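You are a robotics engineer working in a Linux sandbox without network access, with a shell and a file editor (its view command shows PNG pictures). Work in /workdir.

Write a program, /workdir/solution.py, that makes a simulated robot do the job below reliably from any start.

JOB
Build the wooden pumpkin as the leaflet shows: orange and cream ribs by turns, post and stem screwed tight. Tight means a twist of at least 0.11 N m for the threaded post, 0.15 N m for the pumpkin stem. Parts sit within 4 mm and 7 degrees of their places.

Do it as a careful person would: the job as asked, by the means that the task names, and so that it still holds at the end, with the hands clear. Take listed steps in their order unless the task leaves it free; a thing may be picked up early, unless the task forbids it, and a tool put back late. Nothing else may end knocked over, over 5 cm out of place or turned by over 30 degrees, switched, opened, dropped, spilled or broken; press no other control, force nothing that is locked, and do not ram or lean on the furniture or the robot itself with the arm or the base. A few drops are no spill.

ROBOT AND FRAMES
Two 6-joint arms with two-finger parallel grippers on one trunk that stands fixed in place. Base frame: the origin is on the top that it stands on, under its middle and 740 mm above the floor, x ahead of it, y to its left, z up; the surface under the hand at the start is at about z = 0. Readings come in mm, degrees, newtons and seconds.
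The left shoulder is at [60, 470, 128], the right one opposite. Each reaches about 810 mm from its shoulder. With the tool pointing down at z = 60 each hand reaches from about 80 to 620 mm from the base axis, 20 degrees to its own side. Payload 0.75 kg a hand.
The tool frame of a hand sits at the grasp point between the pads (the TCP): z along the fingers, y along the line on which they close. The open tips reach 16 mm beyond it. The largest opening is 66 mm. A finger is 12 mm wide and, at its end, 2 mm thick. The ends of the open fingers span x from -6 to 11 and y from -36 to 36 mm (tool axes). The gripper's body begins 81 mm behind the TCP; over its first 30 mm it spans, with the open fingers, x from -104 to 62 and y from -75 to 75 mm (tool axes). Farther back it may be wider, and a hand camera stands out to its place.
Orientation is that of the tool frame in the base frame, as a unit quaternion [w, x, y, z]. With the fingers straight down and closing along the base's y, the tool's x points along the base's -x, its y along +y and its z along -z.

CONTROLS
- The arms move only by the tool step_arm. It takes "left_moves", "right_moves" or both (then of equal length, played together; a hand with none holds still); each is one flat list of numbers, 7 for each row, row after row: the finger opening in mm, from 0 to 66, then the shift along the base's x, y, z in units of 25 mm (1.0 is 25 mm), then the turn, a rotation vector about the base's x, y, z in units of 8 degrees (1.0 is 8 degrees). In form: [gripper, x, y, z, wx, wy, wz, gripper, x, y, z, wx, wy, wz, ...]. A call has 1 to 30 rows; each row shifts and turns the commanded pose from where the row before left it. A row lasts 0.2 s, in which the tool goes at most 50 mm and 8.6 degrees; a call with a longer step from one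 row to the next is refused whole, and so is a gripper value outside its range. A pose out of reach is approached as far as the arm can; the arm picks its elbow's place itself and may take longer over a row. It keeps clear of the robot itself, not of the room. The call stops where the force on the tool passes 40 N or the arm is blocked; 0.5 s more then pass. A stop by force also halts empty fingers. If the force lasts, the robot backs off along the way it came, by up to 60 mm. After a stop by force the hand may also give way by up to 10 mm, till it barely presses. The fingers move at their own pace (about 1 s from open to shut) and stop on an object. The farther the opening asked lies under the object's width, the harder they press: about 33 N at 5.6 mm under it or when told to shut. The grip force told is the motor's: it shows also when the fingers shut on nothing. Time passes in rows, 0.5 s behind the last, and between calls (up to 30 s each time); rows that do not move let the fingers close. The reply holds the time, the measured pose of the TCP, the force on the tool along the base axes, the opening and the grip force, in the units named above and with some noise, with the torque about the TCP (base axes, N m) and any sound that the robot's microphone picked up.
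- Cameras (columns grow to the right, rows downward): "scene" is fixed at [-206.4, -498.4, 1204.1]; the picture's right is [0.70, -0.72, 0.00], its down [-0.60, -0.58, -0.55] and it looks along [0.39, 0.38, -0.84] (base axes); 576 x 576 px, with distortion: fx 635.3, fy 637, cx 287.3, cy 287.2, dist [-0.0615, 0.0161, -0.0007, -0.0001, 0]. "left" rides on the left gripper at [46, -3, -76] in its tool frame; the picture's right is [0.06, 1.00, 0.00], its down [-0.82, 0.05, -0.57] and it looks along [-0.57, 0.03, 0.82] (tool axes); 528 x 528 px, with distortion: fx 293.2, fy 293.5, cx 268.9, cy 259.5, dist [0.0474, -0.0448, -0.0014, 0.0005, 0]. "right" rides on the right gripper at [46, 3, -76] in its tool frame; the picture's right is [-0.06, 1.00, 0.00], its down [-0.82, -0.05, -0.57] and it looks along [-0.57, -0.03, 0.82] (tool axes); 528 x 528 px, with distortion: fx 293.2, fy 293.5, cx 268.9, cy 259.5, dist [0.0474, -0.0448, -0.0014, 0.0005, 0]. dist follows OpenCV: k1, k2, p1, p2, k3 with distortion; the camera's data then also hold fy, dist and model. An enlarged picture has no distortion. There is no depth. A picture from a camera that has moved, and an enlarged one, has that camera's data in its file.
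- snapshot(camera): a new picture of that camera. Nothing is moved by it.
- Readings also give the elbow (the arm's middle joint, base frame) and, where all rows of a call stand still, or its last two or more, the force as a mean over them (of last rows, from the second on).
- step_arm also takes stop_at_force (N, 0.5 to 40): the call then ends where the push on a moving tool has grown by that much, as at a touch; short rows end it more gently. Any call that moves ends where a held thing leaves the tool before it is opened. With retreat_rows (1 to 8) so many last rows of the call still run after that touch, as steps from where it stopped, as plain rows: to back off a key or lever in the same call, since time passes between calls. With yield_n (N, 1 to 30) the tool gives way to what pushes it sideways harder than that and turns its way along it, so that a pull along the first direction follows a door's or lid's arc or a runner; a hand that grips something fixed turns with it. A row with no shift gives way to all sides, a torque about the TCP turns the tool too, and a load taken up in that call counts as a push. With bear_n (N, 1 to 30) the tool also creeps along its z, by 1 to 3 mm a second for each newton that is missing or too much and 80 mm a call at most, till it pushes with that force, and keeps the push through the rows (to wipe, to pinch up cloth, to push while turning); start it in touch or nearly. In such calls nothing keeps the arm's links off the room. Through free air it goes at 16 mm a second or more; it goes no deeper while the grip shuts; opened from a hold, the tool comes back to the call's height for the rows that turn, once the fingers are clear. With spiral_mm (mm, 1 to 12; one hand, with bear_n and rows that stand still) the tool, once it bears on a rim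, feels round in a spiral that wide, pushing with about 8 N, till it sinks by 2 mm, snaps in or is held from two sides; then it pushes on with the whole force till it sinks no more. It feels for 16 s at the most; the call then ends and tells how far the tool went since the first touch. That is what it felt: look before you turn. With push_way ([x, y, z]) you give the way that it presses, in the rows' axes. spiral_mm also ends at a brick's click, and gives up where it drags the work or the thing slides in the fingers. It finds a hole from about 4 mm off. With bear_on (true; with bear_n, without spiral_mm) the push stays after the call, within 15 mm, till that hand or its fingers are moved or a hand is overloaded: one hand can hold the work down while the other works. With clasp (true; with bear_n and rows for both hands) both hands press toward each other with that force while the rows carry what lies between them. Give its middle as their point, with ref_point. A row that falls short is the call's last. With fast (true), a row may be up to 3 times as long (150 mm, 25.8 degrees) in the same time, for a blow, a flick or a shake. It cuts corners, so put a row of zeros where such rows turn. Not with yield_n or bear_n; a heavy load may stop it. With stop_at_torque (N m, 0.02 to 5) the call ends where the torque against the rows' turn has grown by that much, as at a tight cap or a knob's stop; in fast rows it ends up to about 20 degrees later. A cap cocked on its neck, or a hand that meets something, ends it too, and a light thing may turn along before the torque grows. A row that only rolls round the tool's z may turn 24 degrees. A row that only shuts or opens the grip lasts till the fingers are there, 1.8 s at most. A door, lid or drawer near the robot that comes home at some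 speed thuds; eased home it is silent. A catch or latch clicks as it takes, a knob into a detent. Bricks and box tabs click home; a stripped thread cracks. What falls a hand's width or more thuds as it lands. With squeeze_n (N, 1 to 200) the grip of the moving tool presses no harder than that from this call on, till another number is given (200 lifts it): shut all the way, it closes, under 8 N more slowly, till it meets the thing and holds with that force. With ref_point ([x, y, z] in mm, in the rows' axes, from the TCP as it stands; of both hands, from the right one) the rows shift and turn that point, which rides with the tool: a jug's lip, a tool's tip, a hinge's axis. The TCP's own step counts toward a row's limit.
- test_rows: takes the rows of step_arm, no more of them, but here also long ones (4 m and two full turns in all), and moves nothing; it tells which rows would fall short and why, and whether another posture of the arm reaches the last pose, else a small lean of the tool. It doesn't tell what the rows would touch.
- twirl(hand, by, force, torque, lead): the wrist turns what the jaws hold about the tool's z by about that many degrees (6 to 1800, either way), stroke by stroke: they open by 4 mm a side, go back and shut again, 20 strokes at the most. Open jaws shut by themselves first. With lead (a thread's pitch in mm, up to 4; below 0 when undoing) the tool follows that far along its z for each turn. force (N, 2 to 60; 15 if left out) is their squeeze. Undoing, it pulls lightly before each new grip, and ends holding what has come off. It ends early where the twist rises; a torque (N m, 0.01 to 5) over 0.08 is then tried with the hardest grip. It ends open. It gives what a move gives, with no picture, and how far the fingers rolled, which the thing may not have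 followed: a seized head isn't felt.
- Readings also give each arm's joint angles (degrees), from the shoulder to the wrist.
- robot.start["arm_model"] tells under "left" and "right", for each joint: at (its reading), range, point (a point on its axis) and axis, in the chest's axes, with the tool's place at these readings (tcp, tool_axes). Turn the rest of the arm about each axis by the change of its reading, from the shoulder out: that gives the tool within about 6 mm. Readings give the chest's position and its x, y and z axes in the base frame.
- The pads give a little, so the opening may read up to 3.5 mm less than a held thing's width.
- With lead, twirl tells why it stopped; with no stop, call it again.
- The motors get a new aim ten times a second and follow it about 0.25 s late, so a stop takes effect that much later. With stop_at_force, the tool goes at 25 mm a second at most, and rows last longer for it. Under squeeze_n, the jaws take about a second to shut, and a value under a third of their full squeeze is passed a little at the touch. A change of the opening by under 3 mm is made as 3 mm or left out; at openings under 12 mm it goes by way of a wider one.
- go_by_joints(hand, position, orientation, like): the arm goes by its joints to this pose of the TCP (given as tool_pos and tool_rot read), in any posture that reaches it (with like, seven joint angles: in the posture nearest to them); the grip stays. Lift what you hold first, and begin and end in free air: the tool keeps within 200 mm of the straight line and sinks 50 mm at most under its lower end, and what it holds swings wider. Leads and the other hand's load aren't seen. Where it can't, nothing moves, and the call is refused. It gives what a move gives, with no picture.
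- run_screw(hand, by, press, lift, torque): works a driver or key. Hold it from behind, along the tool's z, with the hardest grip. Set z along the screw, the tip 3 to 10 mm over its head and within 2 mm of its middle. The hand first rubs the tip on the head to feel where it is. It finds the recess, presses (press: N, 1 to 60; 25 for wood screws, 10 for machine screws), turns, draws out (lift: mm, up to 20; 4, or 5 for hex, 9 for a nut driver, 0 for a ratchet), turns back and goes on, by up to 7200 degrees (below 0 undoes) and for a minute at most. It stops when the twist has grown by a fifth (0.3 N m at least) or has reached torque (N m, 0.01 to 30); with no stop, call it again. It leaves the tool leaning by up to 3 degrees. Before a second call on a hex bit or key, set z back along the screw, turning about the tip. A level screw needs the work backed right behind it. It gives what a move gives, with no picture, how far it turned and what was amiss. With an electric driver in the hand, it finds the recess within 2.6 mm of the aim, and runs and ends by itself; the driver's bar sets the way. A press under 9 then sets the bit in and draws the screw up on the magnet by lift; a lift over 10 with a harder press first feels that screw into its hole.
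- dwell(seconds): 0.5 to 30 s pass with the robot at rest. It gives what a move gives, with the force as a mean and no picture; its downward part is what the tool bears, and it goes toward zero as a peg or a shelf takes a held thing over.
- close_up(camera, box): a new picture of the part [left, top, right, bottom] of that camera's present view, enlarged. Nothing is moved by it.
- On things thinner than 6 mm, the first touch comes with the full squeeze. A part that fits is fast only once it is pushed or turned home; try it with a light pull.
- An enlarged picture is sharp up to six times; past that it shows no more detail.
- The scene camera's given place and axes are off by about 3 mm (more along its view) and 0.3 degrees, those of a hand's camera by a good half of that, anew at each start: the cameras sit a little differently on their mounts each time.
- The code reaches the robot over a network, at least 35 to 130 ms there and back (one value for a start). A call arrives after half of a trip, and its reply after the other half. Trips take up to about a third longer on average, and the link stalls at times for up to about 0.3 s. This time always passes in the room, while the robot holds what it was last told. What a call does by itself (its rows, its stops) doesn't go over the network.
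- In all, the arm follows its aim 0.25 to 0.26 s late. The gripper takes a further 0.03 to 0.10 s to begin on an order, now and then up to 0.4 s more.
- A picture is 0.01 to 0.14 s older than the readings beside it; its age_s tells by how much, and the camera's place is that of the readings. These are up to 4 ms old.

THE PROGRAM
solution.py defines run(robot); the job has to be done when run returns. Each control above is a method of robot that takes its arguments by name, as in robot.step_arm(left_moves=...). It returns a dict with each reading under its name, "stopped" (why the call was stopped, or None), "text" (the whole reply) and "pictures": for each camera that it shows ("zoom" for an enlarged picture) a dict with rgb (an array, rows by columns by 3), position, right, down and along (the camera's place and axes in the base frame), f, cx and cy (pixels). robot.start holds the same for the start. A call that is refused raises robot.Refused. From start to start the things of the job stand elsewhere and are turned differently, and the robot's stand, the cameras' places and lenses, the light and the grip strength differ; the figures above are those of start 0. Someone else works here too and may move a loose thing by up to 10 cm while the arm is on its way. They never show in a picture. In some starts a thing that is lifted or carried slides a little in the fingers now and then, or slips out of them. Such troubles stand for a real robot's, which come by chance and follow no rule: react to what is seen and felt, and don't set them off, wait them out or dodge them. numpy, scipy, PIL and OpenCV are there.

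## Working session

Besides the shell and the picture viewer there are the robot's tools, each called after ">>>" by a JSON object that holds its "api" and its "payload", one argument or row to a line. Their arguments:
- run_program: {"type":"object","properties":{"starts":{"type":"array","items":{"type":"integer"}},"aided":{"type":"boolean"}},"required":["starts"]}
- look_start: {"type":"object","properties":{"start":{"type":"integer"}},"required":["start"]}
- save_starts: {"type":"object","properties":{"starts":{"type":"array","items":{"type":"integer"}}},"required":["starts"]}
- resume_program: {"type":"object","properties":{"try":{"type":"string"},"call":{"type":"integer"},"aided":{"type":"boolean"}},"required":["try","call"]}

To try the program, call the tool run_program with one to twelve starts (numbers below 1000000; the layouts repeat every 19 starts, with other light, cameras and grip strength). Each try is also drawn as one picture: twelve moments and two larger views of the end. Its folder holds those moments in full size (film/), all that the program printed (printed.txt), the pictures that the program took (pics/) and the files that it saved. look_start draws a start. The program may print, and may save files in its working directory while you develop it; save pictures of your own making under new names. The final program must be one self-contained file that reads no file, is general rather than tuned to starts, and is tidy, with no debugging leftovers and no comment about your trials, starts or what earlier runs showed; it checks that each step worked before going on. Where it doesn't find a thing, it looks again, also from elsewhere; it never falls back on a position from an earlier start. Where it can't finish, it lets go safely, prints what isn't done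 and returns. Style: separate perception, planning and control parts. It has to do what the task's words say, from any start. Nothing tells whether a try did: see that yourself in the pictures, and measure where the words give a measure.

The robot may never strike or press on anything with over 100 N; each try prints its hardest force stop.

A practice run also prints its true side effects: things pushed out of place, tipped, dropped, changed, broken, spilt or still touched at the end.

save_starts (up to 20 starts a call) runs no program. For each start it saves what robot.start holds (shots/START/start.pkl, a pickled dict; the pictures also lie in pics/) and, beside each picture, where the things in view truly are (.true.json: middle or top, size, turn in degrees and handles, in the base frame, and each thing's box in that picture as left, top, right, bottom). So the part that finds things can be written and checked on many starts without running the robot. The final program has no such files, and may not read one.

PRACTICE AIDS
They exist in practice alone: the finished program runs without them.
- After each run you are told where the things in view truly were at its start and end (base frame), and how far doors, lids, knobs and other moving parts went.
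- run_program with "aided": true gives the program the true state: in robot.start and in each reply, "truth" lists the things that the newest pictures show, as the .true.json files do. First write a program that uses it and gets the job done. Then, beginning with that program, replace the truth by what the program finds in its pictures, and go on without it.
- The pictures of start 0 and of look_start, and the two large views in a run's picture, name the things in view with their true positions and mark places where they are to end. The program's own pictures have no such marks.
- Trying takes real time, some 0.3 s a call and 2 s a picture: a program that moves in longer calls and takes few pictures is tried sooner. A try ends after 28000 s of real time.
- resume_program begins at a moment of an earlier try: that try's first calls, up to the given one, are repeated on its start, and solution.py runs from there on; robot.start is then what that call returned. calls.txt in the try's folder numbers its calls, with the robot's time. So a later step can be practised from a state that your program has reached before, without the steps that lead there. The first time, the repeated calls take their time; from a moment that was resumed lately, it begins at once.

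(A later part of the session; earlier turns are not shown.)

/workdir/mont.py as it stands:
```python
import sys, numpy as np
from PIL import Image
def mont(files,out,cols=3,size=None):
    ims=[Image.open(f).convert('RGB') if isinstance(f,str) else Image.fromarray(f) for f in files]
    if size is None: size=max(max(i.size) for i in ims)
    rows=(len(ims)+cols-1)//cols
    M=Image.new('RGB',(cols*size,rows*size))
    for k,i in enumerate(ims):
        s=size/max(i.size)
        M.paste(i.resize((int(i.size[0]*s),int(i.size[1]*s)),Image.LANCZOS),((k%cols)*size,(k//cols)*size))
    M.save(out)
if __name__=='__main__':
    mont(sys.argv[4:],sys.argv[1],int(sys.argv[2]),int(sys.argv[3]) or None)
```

>>> {"api": "run_program", "payload": {
  "starts": [212,213,214,215,217,218],
  "aided": true
}}

```text
start 212: the program ran to its end; ended at 953 s after 693 calls; force stops 0; side effects: none; picture: runs/051_start212/film.png
truly, at the start (base frame, mm): round pumpkin base middle [241.0, -21.0, 19.0], turned -103.0 degrees; orange rib middle [259.0, 379.0, 78.0], turned -144.0 degrees; cream rib middle [311.0, 307.0, 78.0], turned -144.0 degrees; orange rib middle [285.0, 343.0, 78.0], turned -144.0 degrees; cream rib middle [372.0, -285.0, 78.0], turned 173.0 degrees; orange rib middle [378.0, -242.0, 78.0], turned 173.0 degrees; cream rib middle [337.0, 272.0, 78.0], turned -144.0 degrees; orange rib middle [367.0, -329.0, 78.0], turned 173.0 degrees; cream rib middle [361.0, -373.0, 78.0], turned 173.0 degrees; green crown middle [250.0, 140.0, 11.0], turned -90.0 degrees; wooden leaf middle [192.0, -281.0, 43.0], turned -172.0 degrees; wooden leaf middle [198.0, -324.0, 43.0], turned -172.0 degrees; threaded post middle [357.0, 232.0, 81.0],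 turned 126.0 degrees; pumpkin stem middle [209.0, -186.0, 22.0], turned 104.0 degrees; short rib rack middle [363.0, -306.0, 11.0], turned -97.0 degrees; leaf block middle [218.0, -299.0, 11.0], turned -82.0 degrees
truly, at the end (base frame, mm): round pumpkin base middle [241.0, -22.0, 19.0], turned -103.0 degrees; orange rib middle [295.0, 12.0, 80.0], turned 32.0 degrees; cream rib middle [311.0, 307.0, 78.0], turned -144.0 degrees; orange rib middle [208.0, 32.0, 80.0], turned 123.0 degrees; cream rib middle [372.0, -284.0, 78.0], turned 173.0 degrees; orange rib middle [188.0, -56.0, 80.0], turned -149.0 degrees; cream rib middle [337.0, 272.0, 78.0], turned -144.0 degrees; orange rib middle [377.0, -309.0, 87.0], turned 169.0 degrees; cream rib middle [361.0, -373.0, 78.0], turned 173.0 degrees; green crown middle [250.0, 140.0, 11.0], turned -90.0 degrees; wooden leaf middle [192.0, -281.0, 43.0], turned -172.0 degrees; wooden leaf middle [198.0, -324.0, 43.0], turned -172.0 degrees; threaded post middle [241.0, -22.0, 99.0], turned -172.0 degrees; pumpkin stem middle [209.0, -186.0, 22.0], turned 104.0 degrees; leaf pane middle [280.0, -939.0, 66.0], turned 0.0 degrees; leaf pane middle [280.0, -987.0, 66.0], turned 0.0 degrees
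Trouble: the left arm stopped: SABOTAGE orange rib at [299.  -0.  47.].
Trouble: the right arm stopped: SABOTAGE orange rib at [ 364. -255.   28.].
Trouble: the orange rib slipped out of the right hand.
Trouble: the right hand missed the orange rib.
Trouble: the right hand missed the orange rib.
Trouble: the right hand missed the orange rib.
Trouble: the right hand missed the orange rib.
Trouble: the right hand has no room to hold the orange rib.
Trouble: the right hand has no room to hold the orange rib.
NOT DONE: orange rib 4, cream rib 1, cream rib 2, cream rib 3, cream rib 4, the crown, the stem, lining up the crown, leaf 1, leaf 2, the last look
[]

start 213: the program ran to its end; ended at 1905 s after 1500 calls; force stops 0; side effects: none; picture: runs/051_start213/film.png
truly, at the start (base frame, mm): round pumpkin base middle [226.0, -47.0, 19.0], turned -63.0 degrees; orange rib middle [405.0, 426.0, 78.0], turned 164.0 degrees; cream rib middle [381.0, 341.0, 78.0], turned 164.0 degrees; orange rib middle [393.0, 383.0, 78.0], turned 164.0 degrees; cream rib middle [474.0, -237.0, 78.0], turned -168.0 degrees; orange rib middle [465.0, -194.0, 78.0], turned -168.0 degrees; cream rib middle [369.0, 298.0, 78.0], turned 164.0 degrees; orange rib middle [483.0, -280.0, 78.0], turned -168.0 degrees; cream rib middle [492.0, -324.0, 78.0], turned -168.0 degrees; green crown middle [303.0, 141.0, 11.0], turned -120.0 degrees; wooden leaf middle [113.0, -254.0, 43.0], turned 180.0 degrees; wooden leaf middle [113.0, -298.0, 43.0], turned 180.0 degrees; threaded post middle [351.0, 258.0, 81.0], turned 74.0 degrees; pumpkin stem middle [214.0, -215.0, 22.0], turned 63.0 degrees; long rib rack middle [375.0, 343.0, 11.0], turned -106.0 degrees;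 short rib rack middle [472.0, -260.0, 11.0], turned -78.0 degrees
truly, at the end (base frame, mm): round pumpkin base middle [226.0, -45.0, 19.0], turned -64.0 degrees; orange rib middle [166.0, -24.0, 80.0], turned 161.0 degrees; cream rib middle [169.0, -72.0, 80.0], turned -153.0 degrees; orange rib middle [246.0, 15.0, 80.0], turned 71.0 degrees; cream rib middle [254.0, -101.0, 80.0], turned -64.0 degrees; orange rib middle [205.0, -105.0, 80.0], turned -109.0 degrees; cream rib middle [283.0, -17.0, 80.0], turned 26.0 degrees; orange rib middle [286.0, -65.0, 80.0], turned -19.0 degrees; cream rib middle [198.0, 13.0, 80.0], turned 116.0 degrees; green crown middle [226.0, -44.0, 153.0], turned 161.0 degrees; wooden leaf middle [184.0, -30.0, 184.0], turned 161.0 degrees; wooden leaf middle [267.0, -59.0, 184.0], turned -19.0 degrees; threaded post middle [226.0, -45.0, 99.0], turned 164.0 degrees; pumpkin stem middle [226.0, -45.0, 186.0], turned 100.0 degrees; leaf pane middle [280.0, -939.0, 66.0], turned 0.0 degrees; leaf pane middle [280.0, -987.0, 66.0], turned 0.0 degrees
Trouble: the left arm stopped: SABOTAGE post at [229. -49.  37.].
Trouble: the right arm stopped: SABOTAGE orange rib at [ 206. -112.   43.].
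Trouble: the orange rib slipped out of the right hand.
Trouble: the left arm stopped: SABOTAGE cream rib at [363. 301.  37.].
Trouble: the cream rib does not show in the left hand.
Trouble: the cream rib does not show in the left hand.
Trouble: the right arm stopped: SABOTAGE cream rib at [ 261. -108.   43.].
Trouble: the right arm stopped: SABOTAGE cream rib at [ 483. -328.   28.].
Trouble: the left arm stopped: SABOTAGE crown at [229. -46. 156.].
BUILT
[]

start 214: the program ran to its end; ended at 2064 s after 1626 calls; force stops 0; side effects: none; picture: runs/051_start214/film.png
truly, at the start (base frame, mm): round pumpkin base middle [212.0, -77.0, 19.0], turned -94.0 degrees; orange rib middle [431.0, 369.0, 78.0], turned 160.0 degrees; cream rib middle [401.0, 286.0, 78.0], turned 160.0 degrees; orange rib middle [416.0, 328.0, 78.0], turned 160.0 degrees; cream rib middle [517.0, -250.0, 78.0], turned 165.0 degrees; orange rib middle [528.0, -207.0, 78.0], turned 165.0 degrees; cream rib middle [386.0, 245.0, 78.0], turned 160.0 degrees; orange rib middle [506.0, -292.0, 78.0], turned 165.0 degrees; cream rib middle [495.0, -335.0, 78.0], turned 165.0 degrees; green crown middle [195.0, 122.0, 11.0], turned -92.0 degrees; wooden leaf middle [273.0, -322.0, 43.0], turned 149.0 degrees; threaded post middle [365.0, 206.0, 81.0], turned 70.0 degrees; pumpkin stem middle [229.0, -223.0, 22.0], turned 116.0 degrees; leaf block middle [281.0, -353.0, 11.0], turned -121.0 degrees; short rib rack middle [505.0, -269.0, 11.0], turned -105.0 degrees; long rib rack middle [395.0, 289.0, 11.0], turned -110.0 degrees
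truly, at the end (base frame, mm): round pumpkin base middle [211.0, -78.0, 19.0], turned -93.0 degrees; orange rib middle [207.0, -141.0, 80.0], turned -93.0 degrees; cream rib middle [169.0, -30.0, 80.0], turned 132.0 degrees; orange rib middle [215.0, -15.0, 80.0], turned 87.0 degrees; cream rib middle [251.0, -126.0, 80.0], turned -48.0 degrees; orange rib middle [274.0, -81.0, 80.0], turned -3.0 degrees; cream rib middle [258.0, -35.0, 80.0], turned 42.0 degrees; orange rib middle [148.0, -74.0, 80.0], turned 176.0 degrees; cream rib middle [164.0, -120.0, 80.0], turned -138.0 degrees; green crown middle [211.0, -77.0, 153.0], turned -5.0 degrees; wooden leaf middle [255.0, -81.0, 184.0], turned -5.0 degrees; wooden leaf middle [167.0, -74.0, 184.0], turned 175.0 degrees; threaded post middle [211.0, -78.0, 99.0], turned -147.0 degrees; pumpkin stem middle [211.0, -78.0, 186.0], turned 129.0 degrees; leaf pane middle [280.0, -939.0, 66.0], turned 0.0 degrees; leaf pane middle [280.0, -987.0, 66.0], turned 0.0 degrees
Trouble: the orange rib slipped out of the left hand.
Trouble: the left arm stopped: out of reach.
Trouble: the cream rib slipped out of the left hand.
Trouble: the crown slipped out of the left hand.
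Trouble: the left arm stopped: out of reach.
Trouble: the right arm stopped: SABOTAGE stem at [209. -78. 168.].
Trouble: the leaf slipped out of the right hand.
Trouble: the right arm stopped: SABOTAGE leaf at [ 263. -375.   33.].
BUILT
[]

start 215: the program ran to its end; ended at 1645 s after 1341 calls; force stops 0; side effects: none; picture: runs/051_start215/film.png
truly, at the start (base frame, mm): round pumpkin base middle [229.0, -83.0, 19.0], turned -93.0 degrees; orange rib middle [371.0, 407.0, 78.0], turned -157.0 degrees; cream rib middle [406.0, 326.0, 78.0], turned -157.0 degrees; orange rib middle [389.0, 367.0, 78.0], turned -157.0 degrees; cream rib middle [441.0, -277.0, 78.0], turned -141.0 degrees; orange rib middle [414.0, -243.0, 78.0], turned -141.0 degrees; cream rib middle [424.0, 286.0, 78.0], turned -157.0 degrees; orange rib middle [469.0, -311.0, 78.0], turned -141.0 degrees; cream rib middle [497.0, -345.0, 78.0], turned -141.0 degrees; green crown middle [233.0, 145.0, 11.0], turned -88.0 degrees; wooden leaf middle [214.0, -294.0, 43.0], turned -149.0 degrees; wooden leaf middle [236.0, -332.0, 43.0], turned -149.0 degrees; threaded post middle [435.0, 243.0, 81.0], turned 113.0 degrees; pumpkin stem middle [245.0, -214.0, 22.0], turned 88.0 degrees; short rib rack middle [450.0, -298.0, 11.0], turned -51.0 degrees; long rib rack middle [400.0, 324.0, 11.0], turned -67.0 degrees
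truly, at the end (base frame, mm): round pumpkin base middle [230.0, -82.0, 19.0], turned -93.0 degrees; orange rib middle [233.0, -18.0, 80.0], turned 87.0 degrees; cream rib middle [182.0, -124.0, 80.0], turned -138.0 degrees; orange rib middle [226.0, -145.0, 80.0], turned -93.0 degrees; cream rib middle [187.0, -34.0, 80.0], turned 132.0 degrees; orange rib middle [166.0, -76.0, 80.0], turned 177.0 degrees; cream rib middle [277.0, -39.0, 80.0], turned 42.0 degrees; orange rib middle [293.0, -85.0, 80.0], turned -3.0 degrees; cream rib middle [272.0, -129.0, 80.0], turned -48.0 degrees; green crown middle [229.0, -82.0, 153.0], turned -2.0 degrees; wooden leaf middle [185.0, -81.0, 184.0], turned 178.0 degrees; wooden leaf middle [273.0, -84.0, 184.0], turned -2.0 degrees; threaded post middle [230.0, -82.0, 99.0], turned -110.0 degrees; pumpkin stem middle [230.0, -82.0, 186.0], turned 101.0 degrees; leaf pane middle [280.0, -939.0, 66.0], turned 0.0 degrees; leaf pane middle [280.0, -987.0, 66.0], turned 0.0 degrees
Trouble: the right arm stopped: SABOTAGE cream rib at [ 480. -358.   49.].
Trouble: the cream rib does not show in the right hand.
Trouble: the left arm stopped: SABOTAGE crown at [229. -87. 152.].
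Trouble: the right arm stopped: SABOTAGE stem at [ 241. -219.    4.].
Trouble: the right arm stopped: SABOTAGE leaf at [207. -86. 170.].
Trouble: the right arm stopped: SABOTAGE leaf at [248. -88. 170.].
BUILT
[]

start 217: the program ran to its end; ended at 1497 s after 1242 calls; force stops 0; side effects: none; picture: runs/051_start217/film.png
truly, at the start (base frame, mm): round pumpkin base middle [234.0, -21.0, 19.0], turned -101.0 degrees; orange rib middle [495.0, 357.0, 78.0], turned 141.0 degrees; cream rib middle [439.0, 289.0, 78.0], turned 141.0 degrees; orange rib middle [467.0, 323.0, 78.0], turned 141.0 degrees; cream rib middle [458.0, -331.0, 78.0], turned 152.0 degrees; orange rib middle [479.0, -292.0, 78.0], turned 152.0 degrees; cream rib middle [411.0, 255.0, 78.0], turned 141.0 degrees; orange rib middle [437.0, -370.0, 78.0], turned 152.0 degrees; cream rib middle [417.0, -409.0, 78.0], turned 152.0 degrees; green crown middle [257.0, 188.0, 11.0], turned -102.0 degrees; wooden leaf middle [217.0, -286.0, 43.0], turned -165.0 degrees; wooden leaf middle [229.0, -328.0, 43.0], turned -165.0 degrees; threaded post middle [378.0, 225.0, 81.0], turned 51.0 degrees; pumpkin stem middle [228.0, -178.0, 22.0], turned 64.0 degrees; short rib rack middle [442.0, -347.0, 11.0], turned -118.0 degrees; long rib rack middle [434.0, 293.0, 11.0], turned -129.0 degrees
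truly, at the end (base frame, mm): round pumpkin base middle [234.0, -21.0, 19.0], turned -101.0 degrees; orange rib middle [198.0, 32.0, 80.0], turned 124.0 degrees; cream rib middle [171.0, -9.0, 80.0], turned 169.0 degrees; orange rib middle [286.0, 15.0, 80.0], turned 34.0 degrees; cream rib middle [296.0, -33.0, 80.0], turned -11.0 degrees; orange rib middle [269.0, -73.0, 80.0], turned -57.0 degrees; cream rib middle [246.0, 41.0, 80.0], turned 79.0 degrees; orange rib middle [181.0, -56.0, 80.0], turned -147.0 degrees; cream rib middle [222.0, -83.0, 80.0], turned -101.0 degrees; green crown middle [234.0, -21.0, 153.0], turned -57.0 degrees; wooden leaf middle [258.0, -58.0, 184.0], turned -57.0 degrees; wooden leaf middle [210.0, 16.0, 184.0], turned 123.0 degrees; threaded post middle [234.0, -21.0, 99.0], turned 152.0 degrees; pumpkin stem middle [234.0, -21.0, 186.0], turned 63.0 degrees; turkey head middle [465.0, 820.0, 55.0], turned -90.0 degrees; turkey feet middle [386.0, 830.0, 25.0], turned -90.0 degrees
Trouble: the right arm stopped: SABOTAGE orange rib at [166. -54.  41.].
Trouble: the stem is not where it was.
BUILT
[]

start 218: the program ran to its end; ended at 1922 s after 1415 calls; force stops 0; side effects: none; picture: runs/051_start218/film.png
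truly, at the start (base frame, mm): round pumpkin base middle [243.0, -28.0, 19.0], turned -93.0 degrees; orange rib middle [444.0, 391.0, 78.0], turned -157.0 degrees; cream rib middle [478.0, 310.0, 78.0], turned -157.0 degrees; orange rib middle [461.0, 350.0, 78.0], turned -157.0 degrees; cream rib middle [483.0, -374.0, 78.0], turned 165.0 degrees; orange rib middle [494.0, -332.0, 78.0], turned 165.0 degrees; cream rib middle [494.0, 269.0, 78.0], turned -157.0 degrees; orange rib middle [471.0, -417.0, 78.0], turned 165.0 degrees; cream rib middle [460.0, -459.0, 78.0], turned 165.0 degrees; green crown middle [280.0, 140.0, 11.0], turned -65.0 degrees; wooden leaf middle [284.0, -327.0, 43.0], turned 143.0 degrees; wooden leaf middle [257.0, -362.0, 43.0], turned 143.0 degrees; threaded post middle [505.0, 226.0, 81.0], turned 113.0 degrees; pumpkin stem middle [195.0, -245.0, 22.0], turned 99.0 degrees; long rib rack middle [471.0, 307.0, 11.0], turned -67.0 degrees; pumpkin leaflet middle [727.0, -46.0, 133.0], turned -83.0 degrees
truly, at the end (base frame, mm): round pumpkin base middle [306.0, -15.0, 19.0], turned -130.0 degrees; orange rib middle [257.0, 25.0, 80.0], turned 140.0 degrees; cream rib middle [300.0, 48.0, 80.0], turned 95.0 degrees; orange rib middle [349.0, 32.0, 80.0], turned 50.0 degrees; cream rib middle [243.0, -21.0, 80.0], turned -175.0 degrees; orange rib middle [355.0, -56.0, 80.0], turned -40.0 degrees; cream rib middle [369.0, -10.0, 80.0], turned 5.0 degrees; orange rib middle [265.0, -64.0, 80.0], turned -130.0 degrees; cream rib middle [312.0, -79.0, 80.0], turned -85.0 degrees; green crown middle [307.0, -15.0, 153.0], turned -13.0 degrees; wooden leaf middle [284.0, -327.0, 43.0], turned 143.0 degrees; wooden leaf middle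 [257.0, -362.0, 43.0], turned 143.0 degrees; threaded post middle [306.0, -15.0, 99.0], turned 91.0 degrees; pumpkin stem middle [306.0, -15.0, 191.0], turned 100.0 degrees; leaf pane middle [330.0, -939.0, 66.0], turned 0.0 degrees; leaf pane middle [330.0, -987.0, 66.0], turned 0.0 degrees
Trouble: the post slipped out of the left hand.
Trouble: the cream rib slipped out of the left hand.
Trouble: the cream rib slipped out of the right hand.
Trouble: the cream rib slipped out of the right hand.
Trouble: the right arm stopped: SABOTAGE stem at [229. -36. 190.].
Trouble: the stem slipped out of the right hand.
Trouble: the stem slipped out of the right hand.
Trouble: the stem slipped out of the right hand.
Trouble: the stem is not where it was.
Trouble: the stem does not show in the right hand.
Trouble: the stem slipped out of the right hand.
Trouble: the stem slipped out of the right hand.
Trouble: the stem slipped out of the right hand.
Trouble: the stem slipped out of the left hand.
Trouble: no hand can take the stem to its place.
NOT DONE: the stem, lining up the crown, leaf 1, leaf 2, the last look
[]
```

```bash
cd /workdir && grep -vE "rims|NOTE|  fit" runs/051_start218/log.txt | awk '/CHECKPOINT s10/{p=1} p' | cut -c1-190 | head -120
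```

```text
[1180  1537s cpu 131] CHECKPOINT s10 call 1180
[1180  1537s cpu 131]    ROUTE stem [('right', 0.7, [0.0, 0.0, 25.0], 10)]
[1180  1537s cpu 131] pick stem
[1190  1554s cpu 132]       TRUE pumpkin stem (195, -245, 22, 98, 0)
[1190  1554s cpu 132]    took 22.5 30.5
[1191  1554s cpu 132]       TRUE pumpkin stem (194, -246, 24, 98, 1)
[1192  1556s cpu 132]       TRUE pumpkin stem (195, -244, 28, 98, 1)
[1193  1556s cpu 132]       TRUE pumpkin stem (196, -245, 30, 98, 1)
[1194  1558s cpu 132]       TRUE pumpkin stem (194, -245, 32, 97, 1)
[1195  1558s cpu 132]       TRUE pumpkin stem (195, -245, 35, 97, 1)
[1196  1560s cpu 132]       TRUE pumpkin stem (195, -245, 38, 98, 1)
[1197  1561s cpu 132]       TRUE pumpkin stem (195, -245, 49, 98, 1)
[1197  1561s cpu 132] hover right post
[1198  1567s cpu 132]       TRUE pumpkin stem (196, -244, 50, 97, 1)
[1199  1573s cpu 132]       TRUE pumpkin stem (244, -30, 210, 153, 3)
[1200  1579s cpu 132]       TRUE pumpkin stem (244, -30, 208, 153, 3)
[1203  1579s cpu 133]    gauge [ 0.38 -0.59 11.18] [-0.91  1.5   0.48] sup 0.86 [ 0.72  0.23  0.94  0.13 -2.33  0.1 ]
[1204  1581s cpu 133]       TRUE pumpkin stem (244, -30, 214, 153, 1)
[1207  1584s cpu 133]       TRUE pumpkin stem (243, -29, 191, 151, 0)
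[1207  1584s cpu 133] STOPPED step_arm SABOTAGE stem at [229. -36. 190.]
[1207  1584s cpu 133] TROUBLE in hover : the right arm stopped: SABOTAGE stem at [229. -36. 190.]
Trouble: the right arm stopped: SABOTAGE stem at [229. -36. 190.].
[1207  1584s cpu 133] recover
[1207  1584s cpu 133] withdraw left
[1207  1584s cpu 133] withdraw right
[1210  1594s cpu 133]       TRUE round pumpkin base (308, -17, 19, -128, 0)
[1210  1594s cpu 133]       TRUE green crown (309, -17, 153, -12, 0)
[1210  1594s cpu 133]       TRUE threaded post (308, -17, 99, 92, 0)
[1210  1594s cpu 133]       TRUE pumpkin stem (308, -17, 191, 115, 0)
[1210  1594s cpu 133] STOPPED step_arm stopped in row 9 (right hand): the held thing left the tool; the commanded pose is now the measured one
Trouble: the stem slipped out of the right hand.
[1210  1594s cpu 133] take_stock
[1211  1594s cpu 133]    confirm ['scene'] base 0.0  [227.64 -35.21  24.  ] 0
[1212  1594s cpu 134]    confirm ['scene'] long rack 0.94  [456.65 301.68  -0.  ] 0
[1213  1594s cpu 134]    confirm ['scene'] short rack 0.94  [ 455.11 -399.18   -0.  ] 0
[1214  1594s cpu 134]    confirm ['scene'] leaf block 0.79  [ 275.4  -364.23   -0.  ] 0
[1216  1600s cpu 134] TROUBLE in take_stock : the stem slipped out of the right hand
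Trouble: the stem slipped out of the right hand.
[1216  1600s cpu 134]    ROUTE stem [('right', 0.6, [-1.0, 0.0, 26.0], 8)]
[1216  1600s cpu 134] hover right post
[1217  1604s cpu 134] TROUBLE in hover : the stem slipped out of the right hand
Trouble: the stem slipped out of the right hand.
[1217  1604s cpu 134] recover
[1217  1604s cpu 134] withdraw left
[1217  1604s cpu 134] withdraw right
[1221  1616s cpu 134] take_stock
[1222  1616s cpu 134]    confirm ['scene'] long rack 0.94  [456.61 301.68  -0.  ] 0
[1223  1616s cpu 134]    confirm ['scene'] short rack 0.94  [ 455.09 -399.16   -0.  ] 0
[1224  1616s cpu 134]    confirm ['scene'] leaf block 0.7  [ 275.23 -364.26   -0.  ] 0
[1226  1616s cpu 140]    confirm ['scene'] base 0.89  [293.84 -22.64  24.  ] 0
[1227  1616s cpu 140]    confirm ['scene'] stem 0.62  [366.49  79.1    0.  ] 0
[1231  1629s cpu 140]    confirm ['scene'] stem 0.62  [366.49  79.11   0.  ] 0
[1235  1634s cpu 141]    confirm ['scene'] stem 0.59  [366.5   79.12   0.  ] 0
[1240  1641s cpu 146]    confirm ['left', 'scene'] stem 0.66 askew [281.04 -44.48 198.81] 108
[1240  1641s cpu 146]    SPOT left stem askew [293. -27. 192.] 108 true ([308.0, -17.0, 191.0], 0, [169.0, 213.0])
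[1240  1641s cpu 147]    ROUTE stem [('left', 3.7, [5.0, 0.0, 33.0], 40)]
[1240  1641s cpu 147] pick stem
[1246  1652s cpu 147] TROUBLE in pick : the stem is not where it was
Trouble: the stem is not where it was.
[1246  1652s cpu 147] recover
[1246  1652s cpu 147] withdraw left
[1246  1652s cpu 147] withdraw right
[1249  1663s cpu 147] take_stock
[1250  1663s cpu 147]    confirm ['scene'] base 0.89  [293.35 -27.34  24.  ] 0
[1251  1663s cpu 147]    confirm ['scene'] long rack 0.84  [456.12 296.14  -0.  ] 0
[1252  1663s cpu 148]    confirm ['scene'] short rack 0.94  [ 454.64 -403.65   -0.  ] 0
[1253  1663s cpu 148]    confirm ['scene'] leaf block 0.73  [ 274.79 -368.6    -0.  ] 0
[1255  1663s cpu 148]    confirm ['scene'] stem 0.57  [366.05  74.22   0.  ] 0
[1259  1671s cpu 149]    confirm ['scene'] stem 0.57  [366.03  74.22   0.  ] 0
[1263  1677s cpu 149]    confirm ['scene'] stem 0.57  [366.04  74.23   0.  ] 0
[1268  1683s cpu 154]    confirm ['left', 'scene'] stem 0.92 askew [294.78 -21.33 171.04] 1
[1268  1683s cpu 154]    SPOT left stem askew [295. -21. 193.] 1 true ([308.0, -17.0, 191.0], 0, [169.0, 213.0])
[1268  1683s cpu 154]    ROUTE stem [('right', 0.4, [0.0, 0.0, 25.0], 20)]
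[1268  1683s cpu 154] pick stem
[1283  1707s cpu 155]    took 22.5 30.1
[1287  1711s cpu 155]       TRUE green crown (308, -19, 154, -11, 1)
[1287  1711s cpu 155]       TRUE pumpkin stem (307, -19, 192, 115, 1)
[1288  1712s cpu 155]       TRUE threaded post (307, -18, 101, 93, 1)
[1290  1714s cpu 155]       TRUE green crown (308, -17, 153, -11, 0)
[1290  1714s cpu 155]       TRUE threaded post (308, -17, 99, 92, 0)
[1290  1714s cpu 155]       TRUE pumpkin stem (308, -17, 191, 115, 0)
[1291  1716s cpu 155]       TRUE pumpkin stem (308, -17, 191, 114, 0)
[1292  1717s cpu 155]       TRUE pumpkin stem (308, -17, 191, 115, 0)
[1292  1717s cpu 155] hover right post
[1293  1719s cpu 155]       TRUE pumpkin stem (308, -17, 191, 102, 0)
[1297  1722s cpu 156]    gauge [-0.57  1.74 13.51] [-0.89 30.41 -0.49] sup 0.43 [ 14.77   1.09   7.95  -0.51 -29.98   0.37]
[1297  1722s cpu 156] TROUBLE in hover : the stem does not show in the right hand
Trouble: the stem does not show in the right hand.
[1297  1722s cpu 156] recover
[1297  1722s cpu 156] withdraw left
[1297  1722s cpu 156] withdraw right
[1298  1725s cpu 156] STOPPED step_arm stopped in row 4 (right hand): the held thing left the tool; the commanded pose is now the measured one
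[1298  1725s cpu 156] TROUBLE in withdraw : the stem slipped out of the right hand
Trouble: the stem slipped out of the right hand.
Trouble: the stem slipped out of the right hand.
[1301  1736s cpu 156] take_stock
[1302  1736s cpu 157]    confirm ['scene'] base 0.89  [293.26 -23.12  24.  ] 0
[1303  1736s cpu 157]    confirm ['scene'] long rack 0.94  [456.66 301.32  -0.  ] 0
[1304  1736s cpu 157]    confirm ['scene'] short rack 0.93  [ 455.13 -399.41   -0.  ] 0
[1304  1736s cpu 157]    ROUTE stem [('right', 0.7, [-16.0, 1.0, 30.0], 10)]
[1304  1736s cpu 157] hover right post
[1305  1741s cpu 157] TROUBLE in hover : the stem slipped out of the right hand
Trouble: the stem slipped out of the right hand.
[1305  1741s cpu 157] recover
[1305  1741s cpu 157] withdraw left
[1305  1741s cpu 157] withdraw right
[1310  1753s cpu 157] take_stock
[1311  1753s cpu 157]    confirm ['scene'] base 0.89  [293.29 -23.11  24.  ] 0
[1312  1753s cpu 157]    confirm ['scene'] long rack 0.92  [456.65 301.22  -0.  ] 0
[1313  1753s cpu 158]    confirm ['scene'] short rack 0.94  [ 455.15 -399.36   -0.  ] 0
[1314  1753s cpu 158]    confirm ['scene'] leaf block 0.7  [ 275.33 -364.67   -0.  ] 0
[1316  1753s cpu 158]    confirm ['scene'] stem 0.68  [365.94  78.28   0.  ] 0
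[1320  1762s cpu 159]    confirm ['scene'] stem 0.68  [366.11  78.32   0.  ] 0
[1324  1767s cpu 159]    confirm ['scene'] stem 0.71  [365.74  78.29   0.  ] 0
[1324  1767s cpu 159]    SPOT scene stem  [366.  78.  22.] 0 true ([307.0, -17.0, 191.0], 0, [169.0, 213.0])
[1329  1774s cpu 165]    confirm ['left', 'scene'] stem 0.9 askew [295.97 -19.07 168.  ] 1
[1329  1774s cpu 165]    SPOT left stem askew [296. -19. 190.] 1 true ([307.0, -17.0, 191.0], 0, [169.0, 213.0])
[1329  1774s cpu 165]    ROUTE stem [('left', 0.8, [0.0, 0.0, 25.0], 20)]
[1329  1774s cpu 165] pick stem
[1346  1798s cpu 165]       TRUE green crown (308, -17, 153, -12, 0)
```

```bash
cd /workdir && grep -vE "rims|NOTE|confirm \['scene'\] (base|long|short|leaf|crown|stem)|withdraw|recover|take_stock" runs/051_start212/log.txt | awk '/CHECKPOINT s04/{p=1} p' | cut -c1-190 | head -70; grep -l "held thing left" runs/0[34]*/log.txt | while read f; do grep -q SABOTAGE $f || (echo $f; grep -B3 "held thing left" $f | grep -vE "rims|  fit" | cut -c1-130); done | head -60
```

```text
[545   698s cpu  38] CHECKPOINT s04 call 545
[545   698s cpu  38]    ROUTE orange rib [('right', 0.5, [-8.0, 0.0, 117.0], 10)]
[545   698s cpu  38] pick orange rib
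[547   703s cpu  38]   fit f0547_116 rack:0.91 rib:0.90 rib:0.93 rib:0.92 | short rack[ 1.5  0.3 -0.  -0.   0.  -0.1] cream rib[ 0.  -0.1  0.7 -0.3  0.2  0.3] right[-0.4 -0.2 -1.  -0.1 -0.1 
[549   706s cpu  39]   fit f0549_117 rack:0.88 rib:0.86 rib:0.93 rib:0.89 | right[-0.3  0.  -1.3 -0.2 -0.1  0. ]
[553   711s cpu  39]    took 5.3 23.3
[562   719s cpu  39]    RISEN short rack False [0.52 0.33] [0.5  0.24]
[562   719s cpu  39] hover right base
[565   722s cpu  39] STOPPED step_arm SABOTAGE orange rib at [ 350. -344.   51.]
[565   722s cpu  39] TROUBLE in hover : the orange rib slipped out of the right hand
Trouble: the orange rib slipped out of the right hand.
[571   739s cpu  39]   fit f0571_118 base:0.91 rib:0.95 rib:0.93 rib:0.93 post:0.93 | 
[572   739s cpu  39]   fit f0572_119 rack:0.80 rib:0.94 rib:0.94 | long rack[ 0.6  0.4  0.  -0.  -0.  -0. ]
[573   739s cpu  39]   fit f0573_120 rack:0.89 rib:0.49 rib:0.94 | short rack[-1.3  0.1  0.   0.  -0.   0.1] cream rib[ 0.3 -0.2  0.6  2.3 -0.4 -0.1]
[574   739s cpu  40]   fit f0574_121 stem:0.40 | stem[-0.4  0.2 -0.   0.   0.   8.7]
[576   739s cpu  40]   fit f0576_122 stem:0.76 | stem[ 1.1  0.   0.  -0.  -0.   3. ]
[576   739s cpu  40]   fit f0576_123 stem:0.40 | stem[  3.1   4.3   0.    0.    0.  -10.1]
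[576   739s cpu  40]   fit f0576_124 stem:0.64 | stem[-0.  -1.6  0.9 -1.2  0.   0. ]
[576   739s cpu  40]   fit f0576_125 stem:0.44 | stem[ 0.  -2.9  4.  -9.2 -0.   0. ]
[576   739s cpu  40]   fit f0576_126 stem:0.39 | stem[ 0.  -0.1  0.2  3.3  0.   0. ]
[576   739s cpu  40]   fit f0576_127 stem:0.47 | stem[ 0.  -1.4  3.6  2.8  0.  -0. ]
[576   739s cpu  40]   fit f0576_128 stem:0.42 | stem[  0.   -4.9   2.6 -11.    0.    0. ]
[576   739s cpu  40]   fit f0576_129 stem:0.50 | stem[ 0.   5.6 -4.5  8.9  0.   0. ]
[576   739s cpu  40]   fit f0576_130 stem:0.34 | stem[0.  2.5 0.6 3.2 0.  0. ]
[576   739s cpu  40]   fit f0576_131 stem:0.40 | stem[ 0.  -4.1  1.5  3.7  0.  -0. ]
[576   739s cpu  40]    SPOT scene stem  [ 205. -200.   22.] 0 true ([209.0, -186.0, 22.0], 0, [0.0, 44.0])
[577   739s cpu  40]   fit f0577_132 rack:0.88 rib:0.53 rib:0.19 rib:0.94 | 
[581   747s cpu  40]   fit f0581_133 rack:0.90 rib:0.49 rib:0.21 rib:0.95 | 
[585   753s cpu  41]   fit f0585_134 rack:0.70 rib:0.46 rib:0.06 rib:0.58 | cream rib[ 0.  -0.   0.1  0.9  0.3  0.3]
[591   760s cpu  45]   fit f0591_135 stem:0.00/0.76 | stem[  0.9  -3.3  -0.5 -14.6  -2.5  -0. ]
[591   760s cpu  45]   fit f0591_136 stem:0.00/0.61 | stem[ 3.   0.5  0.9 -8.4 -9.   0. ]
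[591   760s cpu  45]   fit f0591_137 stem:0.00/0.90 | stem[  1.5  -5.1   3.5 -11.4  -1.2  -0. ] cam[-0.  -0.   1.5  0.  -0.   0. ]
[591   760s cpu  45]   fit f0591_138 stem:0.00/0.62 | stem[ 3.3  0.9 -0.4 -7.9 -9.   0. ]
[591   760s cpu  45]   fit f0591_139 stem:0.00/0.70 | stem[-0.   1.9  2.5  5.8  5.  -0. ]
[591   760s cpu  45]   fit f0591_140 stem:0.00/0.90 | stem[ -0.5   0.5  -1.1 -11.8 -15.8   0. ]
[591   760s cpu  45]    confirm ['right', 'scene'] stem 0.89 askew [ 203.87 -201.99    4.17] 1
[591   760s cpu  45]    SPOT right stem askew [ 204. -202.   26.] 1 true ([209.0, -186.0, 22.0], 0, [0.0, 44.0])
[592   760s cpu  45]   fit f0592_141 rack:0.86 rib:0.68 rib:0.11 rib:0.88 | short rack[-0.  -1.3 -0.   0.  -0.   0. ] cream rib[0.1 0.1 0.3 1.  0.1 0.1]
[594   760s cpu  45]   fit f0594_142 rib:0.19/0.01 | orange rib[ 0.4 -0.  -0.6  0.  -4.5  0. ]
[594   760s cpu  45]   fit f0594_143 rib:0.34/0.03 | orange rib[-0.3 -0.  -1.3  0.  -1.8 -0. ] right[ 0.6 -0.3  0.   0.1  0.3  0.1]
[594   760s cpu  46]   fit f0594_144 rib:0.18/0.08 | orange rib[-0.6 -0.  -4.5  0.  -0.   0. ]
[594   760s cpu  46]    confirm ['right', 'scene'] orange rib 0.0  [ 332.   -339.83   72.02] 7
[597   760s cpu  52]   fit f0597_145 rib:0.94/0.94 | orange rib[-0.6  0.1 -0.8 -0.3  0.9 -2.2] right[-0.6 -0.4 -1.9  0.1  0.3  0.1] cam[ 0.   0.1  3.2 -0.1 -0.  -0. ]
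[597   760s cpu  52]   fit f0597_146 rib:0.50/0.55 | orange rib[-3.1 -1.2 -1.6  0.3  4.  -2.4] right[ 1.2  0.2 -1.   0.3 -0.5 -0.1]
[597   760s cpu  52]   fit f0597_147 rib:0.46/0.55 | orange rib[ 2.   4.4  1.4  2.6 -2.9 -4.8] cam[ 0.   0.   0.6 -0.   0.  -0. ]
[597   760s cpu  52]   fit f0597_148 rib:0.48/0.53 | orange rib[  2.2  -0.6 -10.5   1.2  -1.8  -1. ]
[597   760s cpu  52]   fit f0597_149 rib:0.23/0.31 | orange rib[-2.5 -0.7  2.7  3.1  1.7 -5.3] right[-0.1 -0.9 -0.1  0.2  0.2  0.1]
[597   760s cpu  52]    confirm ['right', 'scene'] orange rib 0.96 askew [ 349.67 -339.01   38.89] 20
[597   760s cpu  52]    SPOT right orange rib askew [ 363. -323.   91.] 20 true ([368.0, -308.0, 90.0], 20, [19.0, 160.0])
[597   760s cpu  53]    ROUTE orange rib [('right', 7.3, [-8.0, 0.0, 117.0], 0)]
[597   760s cpu  53] pick orange rib
[600   779s cpu  53]   fit f0600_150 rib:0.91/0.93 | orange rib[ 0.7  0.1 -0.9  0.   0.1  0. ] right[-0.5 -0.4 -1.1 -0.1  0.3  0.1] cam[-0.   0.1  1.3 -0.  -0.  -0. ]
[604   785s cpu  53]   fit f0604_151 rib:0.93/0.96 | cam[ 0.1  0.   1.  -0.   0.   0. ]
[612   799s cpu  53] TROUBLE in pick : the right hand missed the orange rib
Trouble: the right hand missed the orange rib.
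[617   811s cpu  54]   fit f0617_152 base:0.91 rib:0.95 rib:0.92 rib:0.94 post:0.93 | base[-0.8 -3.6 -0.  -0.  -0.   0. ] cam[  0.  -0. -10.   0.  -0.   0.]
[618   811s cpu  54]   fit f0618_153 rack:0.77 rib:0.95 rib:0.94 | long rack[ 3.8  2.1  0.   0.  -0.   0.1]
[618   811s cpu  55]    ROUTE orange rib [('right', 7.3, [-8.0, 0.0, 117.0], 20)]
[618   811s cpu  55] pick orange rib
[621   818s cpu  55]   fit f0621_154 rib:0.90/0.93 | orange rib[ 1.4  0.9  1.5 -1.1 -0.8  1.4] right[ 0.8 -1.3 -2.1 -0.1  0.5  0. ] cam[-0.   0.1  4.8  0.  -0.  -0. ]
[625   823s cpu  55]   fit f0625_155 rib:0.84/0.96 | orange rib[-0.9 -1.4 -0.6 -0.1  0.  -0.2] right[ 0.7 -1.8 -1.5  0.3 -0.3  0.3] cam[ 0.1  0.1  3.4 -0.   0.   0. ]
[631   836s cpu  55] TROUBLE in pick : the right hand missed the orange rib
Trouble: the right hand missed the orange rib.
[635   845s cpu  56]   fit f0635_156 base:0.92 rib:0.95 rib:0.92 rib:0.94 post:0.94 | base[ 0.2 -0.7 -0.  -0.  -0.  -0. ] cam[-0.  -0.  -9.1  0.  -0.   0. ]
[636   845s cpu  56]   fit f0636_157 rack:0.80 rib:0.94 rib:0.94 | 
[636   845s cpu  56]    ROUTE orange rib [('right', 9.1, [-8.0, 0.0, 117.0], 10)]
[636   845s cpu  56] pick orange rib
[639   852s cpu  57]   fit f0639_158 rib:0.42/0.47 | orange rib[-3.  -0.3 -2.2 -0.2  1.5 -1.9] right[-0.7  0.5 -0.9  0.3  0.6 -0.5]
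[639   852s cpu  57]   fit f0639_159 rib:0.44/0.55 | orange rib[-2.9 -1.4 -4.1 -0.4  0.2 -0.8]
[642   855s cpu  57]   fit f0642_160 rib:0.51/0.46 | orange rib[-2.2 -1.6 -3.9 -0.1  2.  -1.8] right[-0.8 -0.  -1.4 -0.1  0.5  0.1]
runs/040_start10/log.txt
[939  1127s cpu  64]       TRUE pumpkin stem (351, -211, 22, 98, 0)
[939  1127s cpu  64]    took 21.2 25.1
[940  1128s cpu  64]       TRUE pumpkin stem (416, -210, 11, 90, 97)
[940  1128s cpu  64] STOPPED step_arm stopped in row 2 (right hand): the held thing left the tool; the commanded pose is now the m
[940  1128s cpu  64] NOTE step_arm stopped in row 2 (right hand) : the held thing left the tool; the commanded pose is now the mea
```

```bash
cd /workdir && n=0; for d in runs/03[3-9]_* runs/04[0-8]_*; do f=$d/log.txt; [ -f $f ] || f=$d/printed.txt; grep -q SABOTAGE $f && continue; grep -q "_D.chance=0\.[1-9]" $d/solution.py && continue; n=$((n+1)); grep -hE "TROUBLE.*(slipped|does not show in)|^Trouble.*(slipped)" $f | head -2 | cut -c1-120 | sed "s|^|$d |"; done; echo $n; python3 mont.py m.jpg 1 1056 runs/051_start212/f0604_151.jpg
```

```text
runs/033_start0 Trouble: the crown slipped out of the right hand.
runs/033_start0 [1385  1698s cpu  84] TROUBLE in hover : the crown slipped out of the right hand
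runs/033_start4 [ 70   151s cpu  23] TROUBLE in hover : the post slipped out of the left hand
runs/033_start4 [ 70   151s cpu  23] TROUBLE in hover : the post slipped out of the left hand
runs/040_start10 [940  1128s cpu  64] TROUBLE in pick : the stem slipped out of the right hand
runs/040_start10 Trouble: the stem slipped out of the right hand.
runs/041_start13 [1100  1344s cpu  73] TROUBLE in hover : the leaf does not show in the right hand
runs/041_start13 [1111  1370s cpu  76] TROUBLE in hover : the leaf does not show in the right hand
48
```

View /workdir/runs/051_start212/f0604_151.jpg

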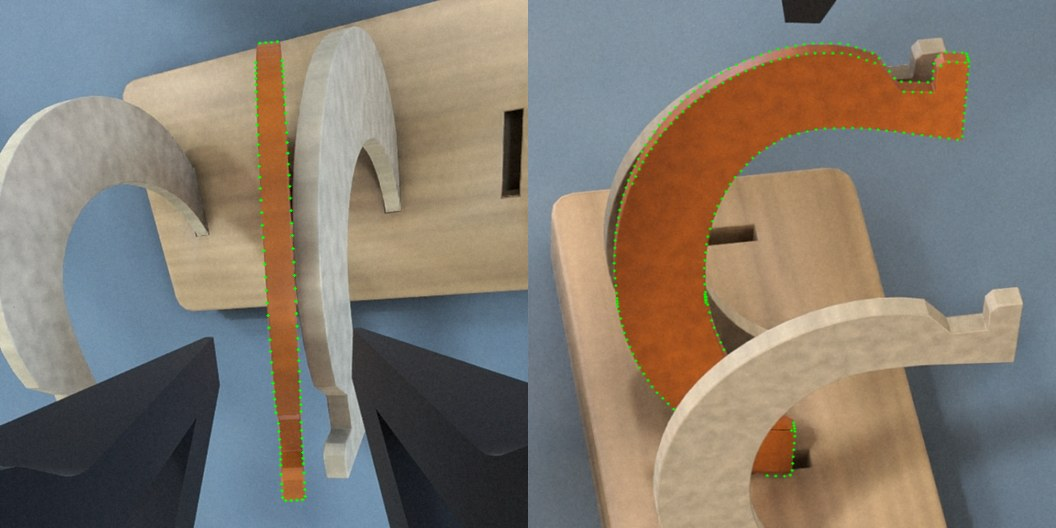

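```bash
cd /workdir && cat src/h_planning.py; sed -n 1,110p src/g_kinematics.py | grep -n "def "
```

```text
# =====================================================================================
# Planning: clear paths, viewpoints and grasps
# =====================================================================================

LEVERS = np.array([8.0, 8.0, 7.0, 3.5, 4.5, 2.0])


def hand_balls(opening):
    """The gripper as balls (x, y, z, radius) in the tool frame."""
    finger = FINGER + [0, opening / 2, 0, 0]
    return np.r_[PALM, finger, finger * [1, -1, 1, 1]]


def placed(balls, places):
    """The balls in each of these poses."""
    middles = balls[:, :3] @ np.swapaxes(places[..., :3, :3], -1, -2) + places[..., None, :3, 3]
    return np.concatenate([middles, np.broadcast_to(balls[:, 3:], middles.shape[:-1] + (1,))], -1)


def arm_balls(chain, joints, opening):
    links = chain.links(joints)
    return np.concatenate([placed(UPPER_ARM, links[..., 1, :, :]), placed(FOREARM, links[..., 2, :, :]),
                           placed(hand_balls(opening), links[..., 5, :, :])], -2)


def gaps(balls, others):
    """The least gap between each set of balls and the other set, or the other sets one by one."""
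    squares = ((balls[..., :3] ** 2).sum(-1)[..., None] + (others[..., :3] ** 2).sum(-1)[..., None, :]
               - 2 * balls[..., :3] @ np.swapaxes(others[..., :3], -1, -2))
    return (np.sqrt(np.maximum(squares, 0)) - balls[..., 3:] - others[..., None, :, 3]).min((-1, -2))


def travel_length(joints):
    """About how far the hand goes when the joints change by so much."""
    return length(joints * LEVERS)


def between(start, goal, step):
    count = int(travel_length(goal - start) / step) + 2
    return start + np.linspace(0, 1, count)[:, None] * (goal - start)


class Space:
    """The room that an arm has among some bodies and the other arm's balls, with the points of its load."""
    FAR, MARGIN = 40.0, 22.0
    TABLE_WIDTH, TABLE_DEPTH, SIDE_HEIGHT, FLOOR = 590.0, 740.0, 230.0, -4.0

    def __init__(self, chain, opening, bodies, others, load=np.zeros((0, 3))):
        self.chain, self.opening, self.others = chain, opening, others
        self.load = np.c_[load, np.ones(len(load))]
        self.bodies = [(body.shape, inverse(body.world()), carry(body.world(), body.shape.middle)) for body in bodies]

    def clearance(self, joints):
        joints = np.atleast_2d(joints)
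        load = placed(self.load, self.chain.tool(joints))
        balls = np.concatenate([arm_balls(self.chain, joints, self.opening), load], 1)
        upper, balls = balls[:, :len(UPPER_ARM)], balls[:, len(UPPER_ARM):]
        x, y, z, radius = np.moveaxis(balls, -1, 0)
        sides = np.maximum(self.TABLE_WIDTH - np.abs(y), z - self.SIDE_HEIGHT)
        room = np.minimum(np.min([z - self.FLOOR, self.TABLE_DEPTH - x, sides], 0) - radius, self.FAR)
        for shape, into, middle in self.bodies:
            near = length(balls[..., :3] - middle) - radius - shape.radius < room
            if near.any():
                room[near] = np.minimum(room[near], shape.distance(carry(into, balls[near, :3])) - radius[near])
        room = np.minimum(room.min(1), gaps(balls[:, len(FOREARM):], upper))
        return np.minimum(room, gaps(balls, self.others)) if len(self.others) else room

    def path(self, start, goal, random):
        """Postures from start to goal that keep clear, less so near cramped ends; None if none are found."""
        ends = np.array([start, goal])
        end_room = self.clearance(ends) - 2

        def clear(one, other):
            for joints in (between(one, other, 45.0), between(one, other, 8.0)):
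                need = (end_room + 0.12 * travel_length(joints[:, None] - ends)).min(1)
                if (self.clearance(joints) < np.minimum(need, self.MARGIN)).any():
                    return False
            return True

        corners = [start, goal] if clear(start, goal) else self._explore(start, goal, clear, random)
        if corners is None:
            return None
        for _ in range(30 if len(corners) > 2 else 0):
            dense = [joints for pair in zip(corners, corners[1:]) for joints in between(*pair, 60.0)[:-1]] + [goal]
            one, other = sorted(random.integers(len(dense), size=2))
            if other > one + 1 and clear(dense[one], dense[other]):
                corners = dense[:one + 1] + dense[other:]
        return np.concatenate([between(*pair, 4.0)[:-1] for pair in zip(corners, corners[1:])] + [[goal]])

    def _explore(self, start, goal, clear, random):
        """Grow trees of clear moves from both ends till they meet."""
        trees = [[(start, None)], [(goal, None)]]

        def nearest(tree, joints):
            return tree[np.argmin(travel_length(np.array([node[0] for node in tree]) - joints))]

        def branch(node):
            return [] if node is None else [node[0]] + branch(node[1])

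        for count in range(900):
            tree, other = trees[count % 2], trees[1 - count % 2]
            aim = tree[random.integers(len(tree))][0] + random.normal(size=6) * random.choice([15, 50, 120]) / LEVERS
            aim = np.clip(aim + random.random() * np.array([0, -14, 5, 0, 9, 0]), self.chain.low, self.chain.high)
            parent = nearest(tree, aim)
            if clear(parent[0], aim):
                tree.append((aim, parent))
                meeting = nearest(other, aim)
                if clear(aim, meeting[0]):
                    corners = branch(tree[-1])[::-1] + branch(meeting)
                    return corners[::-1] if count % 2 else corners
        return None


def straight(chain, start, goal):
    """Postures that take the tool along the straight line between two poses."""
    twist = to_twist(inverse(start) @ goal)
    parts = np.linspace(0, 1, int(length(twist) / 2) + 2)
    return chain.solve(np.array([start @ from_twist(part * twist) for part in parts]))


def strain(chain, joints):
    """A cost that grows toward the joints' limits and is infinite beyond them."""
    room = chain.room(joints)
    return np.where(room < 0, np.inf, (np.maximum(18 - room, 0) / 10) ** 2)


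def viewpoints(chain, mount, target, distances, elevations, rolls=(0,)):
    """The postures in which the hand's camera has the target just beyond the open fingers, and the tool's poses."""
    tools = np.array([
        shift(*target) @ turn(z=heading) @ turn(y=90 + elevation) @ turn(z=roll) @ shift(z=-distance) @ turn(y=12)
        @ shift(*-mount[:3, 3]) for heading in range(0, 360, 15) for elevation in elevations
        for distance in distances for roll in rolls])
    joints = chain.solve(tools)
    reached = chain.room(joints) > 3
    return joints[reached], tools[reached]


def opening_for(grasp):
    return min(OPEN, grasp.width + 20)


Hold = namedtuple("Hold", "cost grasp place joints")
BACK_OFF = shift(z=-42)


def holds(chain, kind, grasps, places, rise):
    """For each grasp, the ways that an arm can hold a part at one of the places, come there and lift it; best first."""
    places = np.array([place @ spin for place in places for spin in kind.turns])
    tools = places[None] @ np.array([grasp.place for grasp in grasps])[:, None]
    joints = chain.solve(np.array([tools, tools @ BACK_OFF, shift(z=rise) @ tools]))
    costs = strain(chain, joints).mean(0) + (joints[0, ..., 5] / 130) ** 2 + (joints[0, ..., 3] / 100) ** 2
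    costs[np.abs(joints - joints[0]).max((0, -1)) > 45] = np.inf
    return [[Hold(costs[g, p], grasp, places[p], joints[:, g, p]) for p in np.argsort(costs[g]) if costs[g, p] < np.inf]
            for g, grasp in enumerate(grasps)]


def clear_hold(choices, chain, bodies):
    """The best of some holds, all with one grasp. The less room the hand has, the more a hold costs."""
    if not choices:
        return None
    space = Space(chain, opening_for(choices[0].grasp), bodies, ())
    room = space.clearance(np.concatenate([hold.joints[:2] for hold in choices])).reshape(-1, 2).min(1)
    return min((hold._replace(cost=hold.cost + (max(0, 9 - gap) / 4) ** 2)
                for hold, gap in zip(choices, room) if gap > -3), key=first, default=None)


def leave_room(given, taken):
    """Whether two hands can hold a part by these grasps, come there and leave."""
    hands = [placed(hand_balls(opening_for(grasp)), np.array([grasp.place, grasp.place @ BACK_OFF])).reshape(-1, 4)
             for grasp in (given, taken)]
    return gaps(*hands) > 3


def meetings(giver, given, taker, taken, random):
    """Postures in which two arms hold one part by the grasps `given` and `taken`, and drawn back; best first."""
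    places = np.tile(np.eye(4), (6000, 1, 1))
    places[:, :3, :3] = Rotation.random(len(places), random_state=random).as_matrix()
    places[:, :3, 3] = random.uniform((260, -120, 260), (430, 120, 380), (len(places), 3))
    places = places @ inverse(taken.place)
    giving, taking = (chain.solve(np.array([places @ grasp.place, places @ grasp.place @ BACK_OFF @ BACK_OFF]))
                      for chain, grasp in ((giver, given), (taker, taken)))
    costs = sum(strain(chain, joints).sum(0) + (joints[0, :, 3:] ** 2 / [100 ** 2, 200 ** 2, 130 ** 2]).sum(1)
                + np.where(np.abs(joints[1] - joints[0]).max(1) > 45, np.inf, 0)
                for chain, joints in ((giver, giving), (taker, taking)))
    return [(giving[:, k], taking[:, k]) for k in np.argsort(costs)[:60] if costs[k] < np.inf]


def parking_postures(chain, eye, count=3):
    """Raised postures that hide little of the table from an eye; each shows most of what the ones before hide."""
    postures = np.array([(chain.outward * swing, lean, 68 - lean, 0, 100, 0)
                         for swing in (0, 25, 45, 62) for lean in (-40, -15, 5)], float)
    points = np.concatenate([ground_spots((330, 0), (230, 460), 25) + height * UP for height in (0, 120)])
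    weights = 1 + 4 * (length(points[:, :2] - (240, -30)) < 150)
    hidden = np.array([Blockers(balls=arm_balls(chain, joints, OPEN)).hide(points, eye) for joints in postures])
    chosen, unseen = [], np.ones(len(points), bool)
    for _ in range(count):
        costs = hidden @ (weights * (unseen + 0.05)) + 3 * np.abs(np.abs(postures[:, 0]) - 25) / 25
        chosen.append(next(k for k in np.argsort(costs) if k not in chosen))
        unseen &= hidden[chosen[-1]]
    return postures[chosen]


5:def spins(axis, angles):
21:    def __init__(self, model, chest):
35:    def links(self, joints):
43:    def tool(self, joints):
46:    def solve(self, tools):
60:    def room(self, joints):
64:    def axes(self, links):
67:    def loads(self, joints):
83:    def __init__(self, nominal, mount):
87:    def adopt(self, values):
91:    def true(self, read):
94:    def read(self, true):
98:    def learn(self, read, camera, covariance):
103:        def misfits(values):
```

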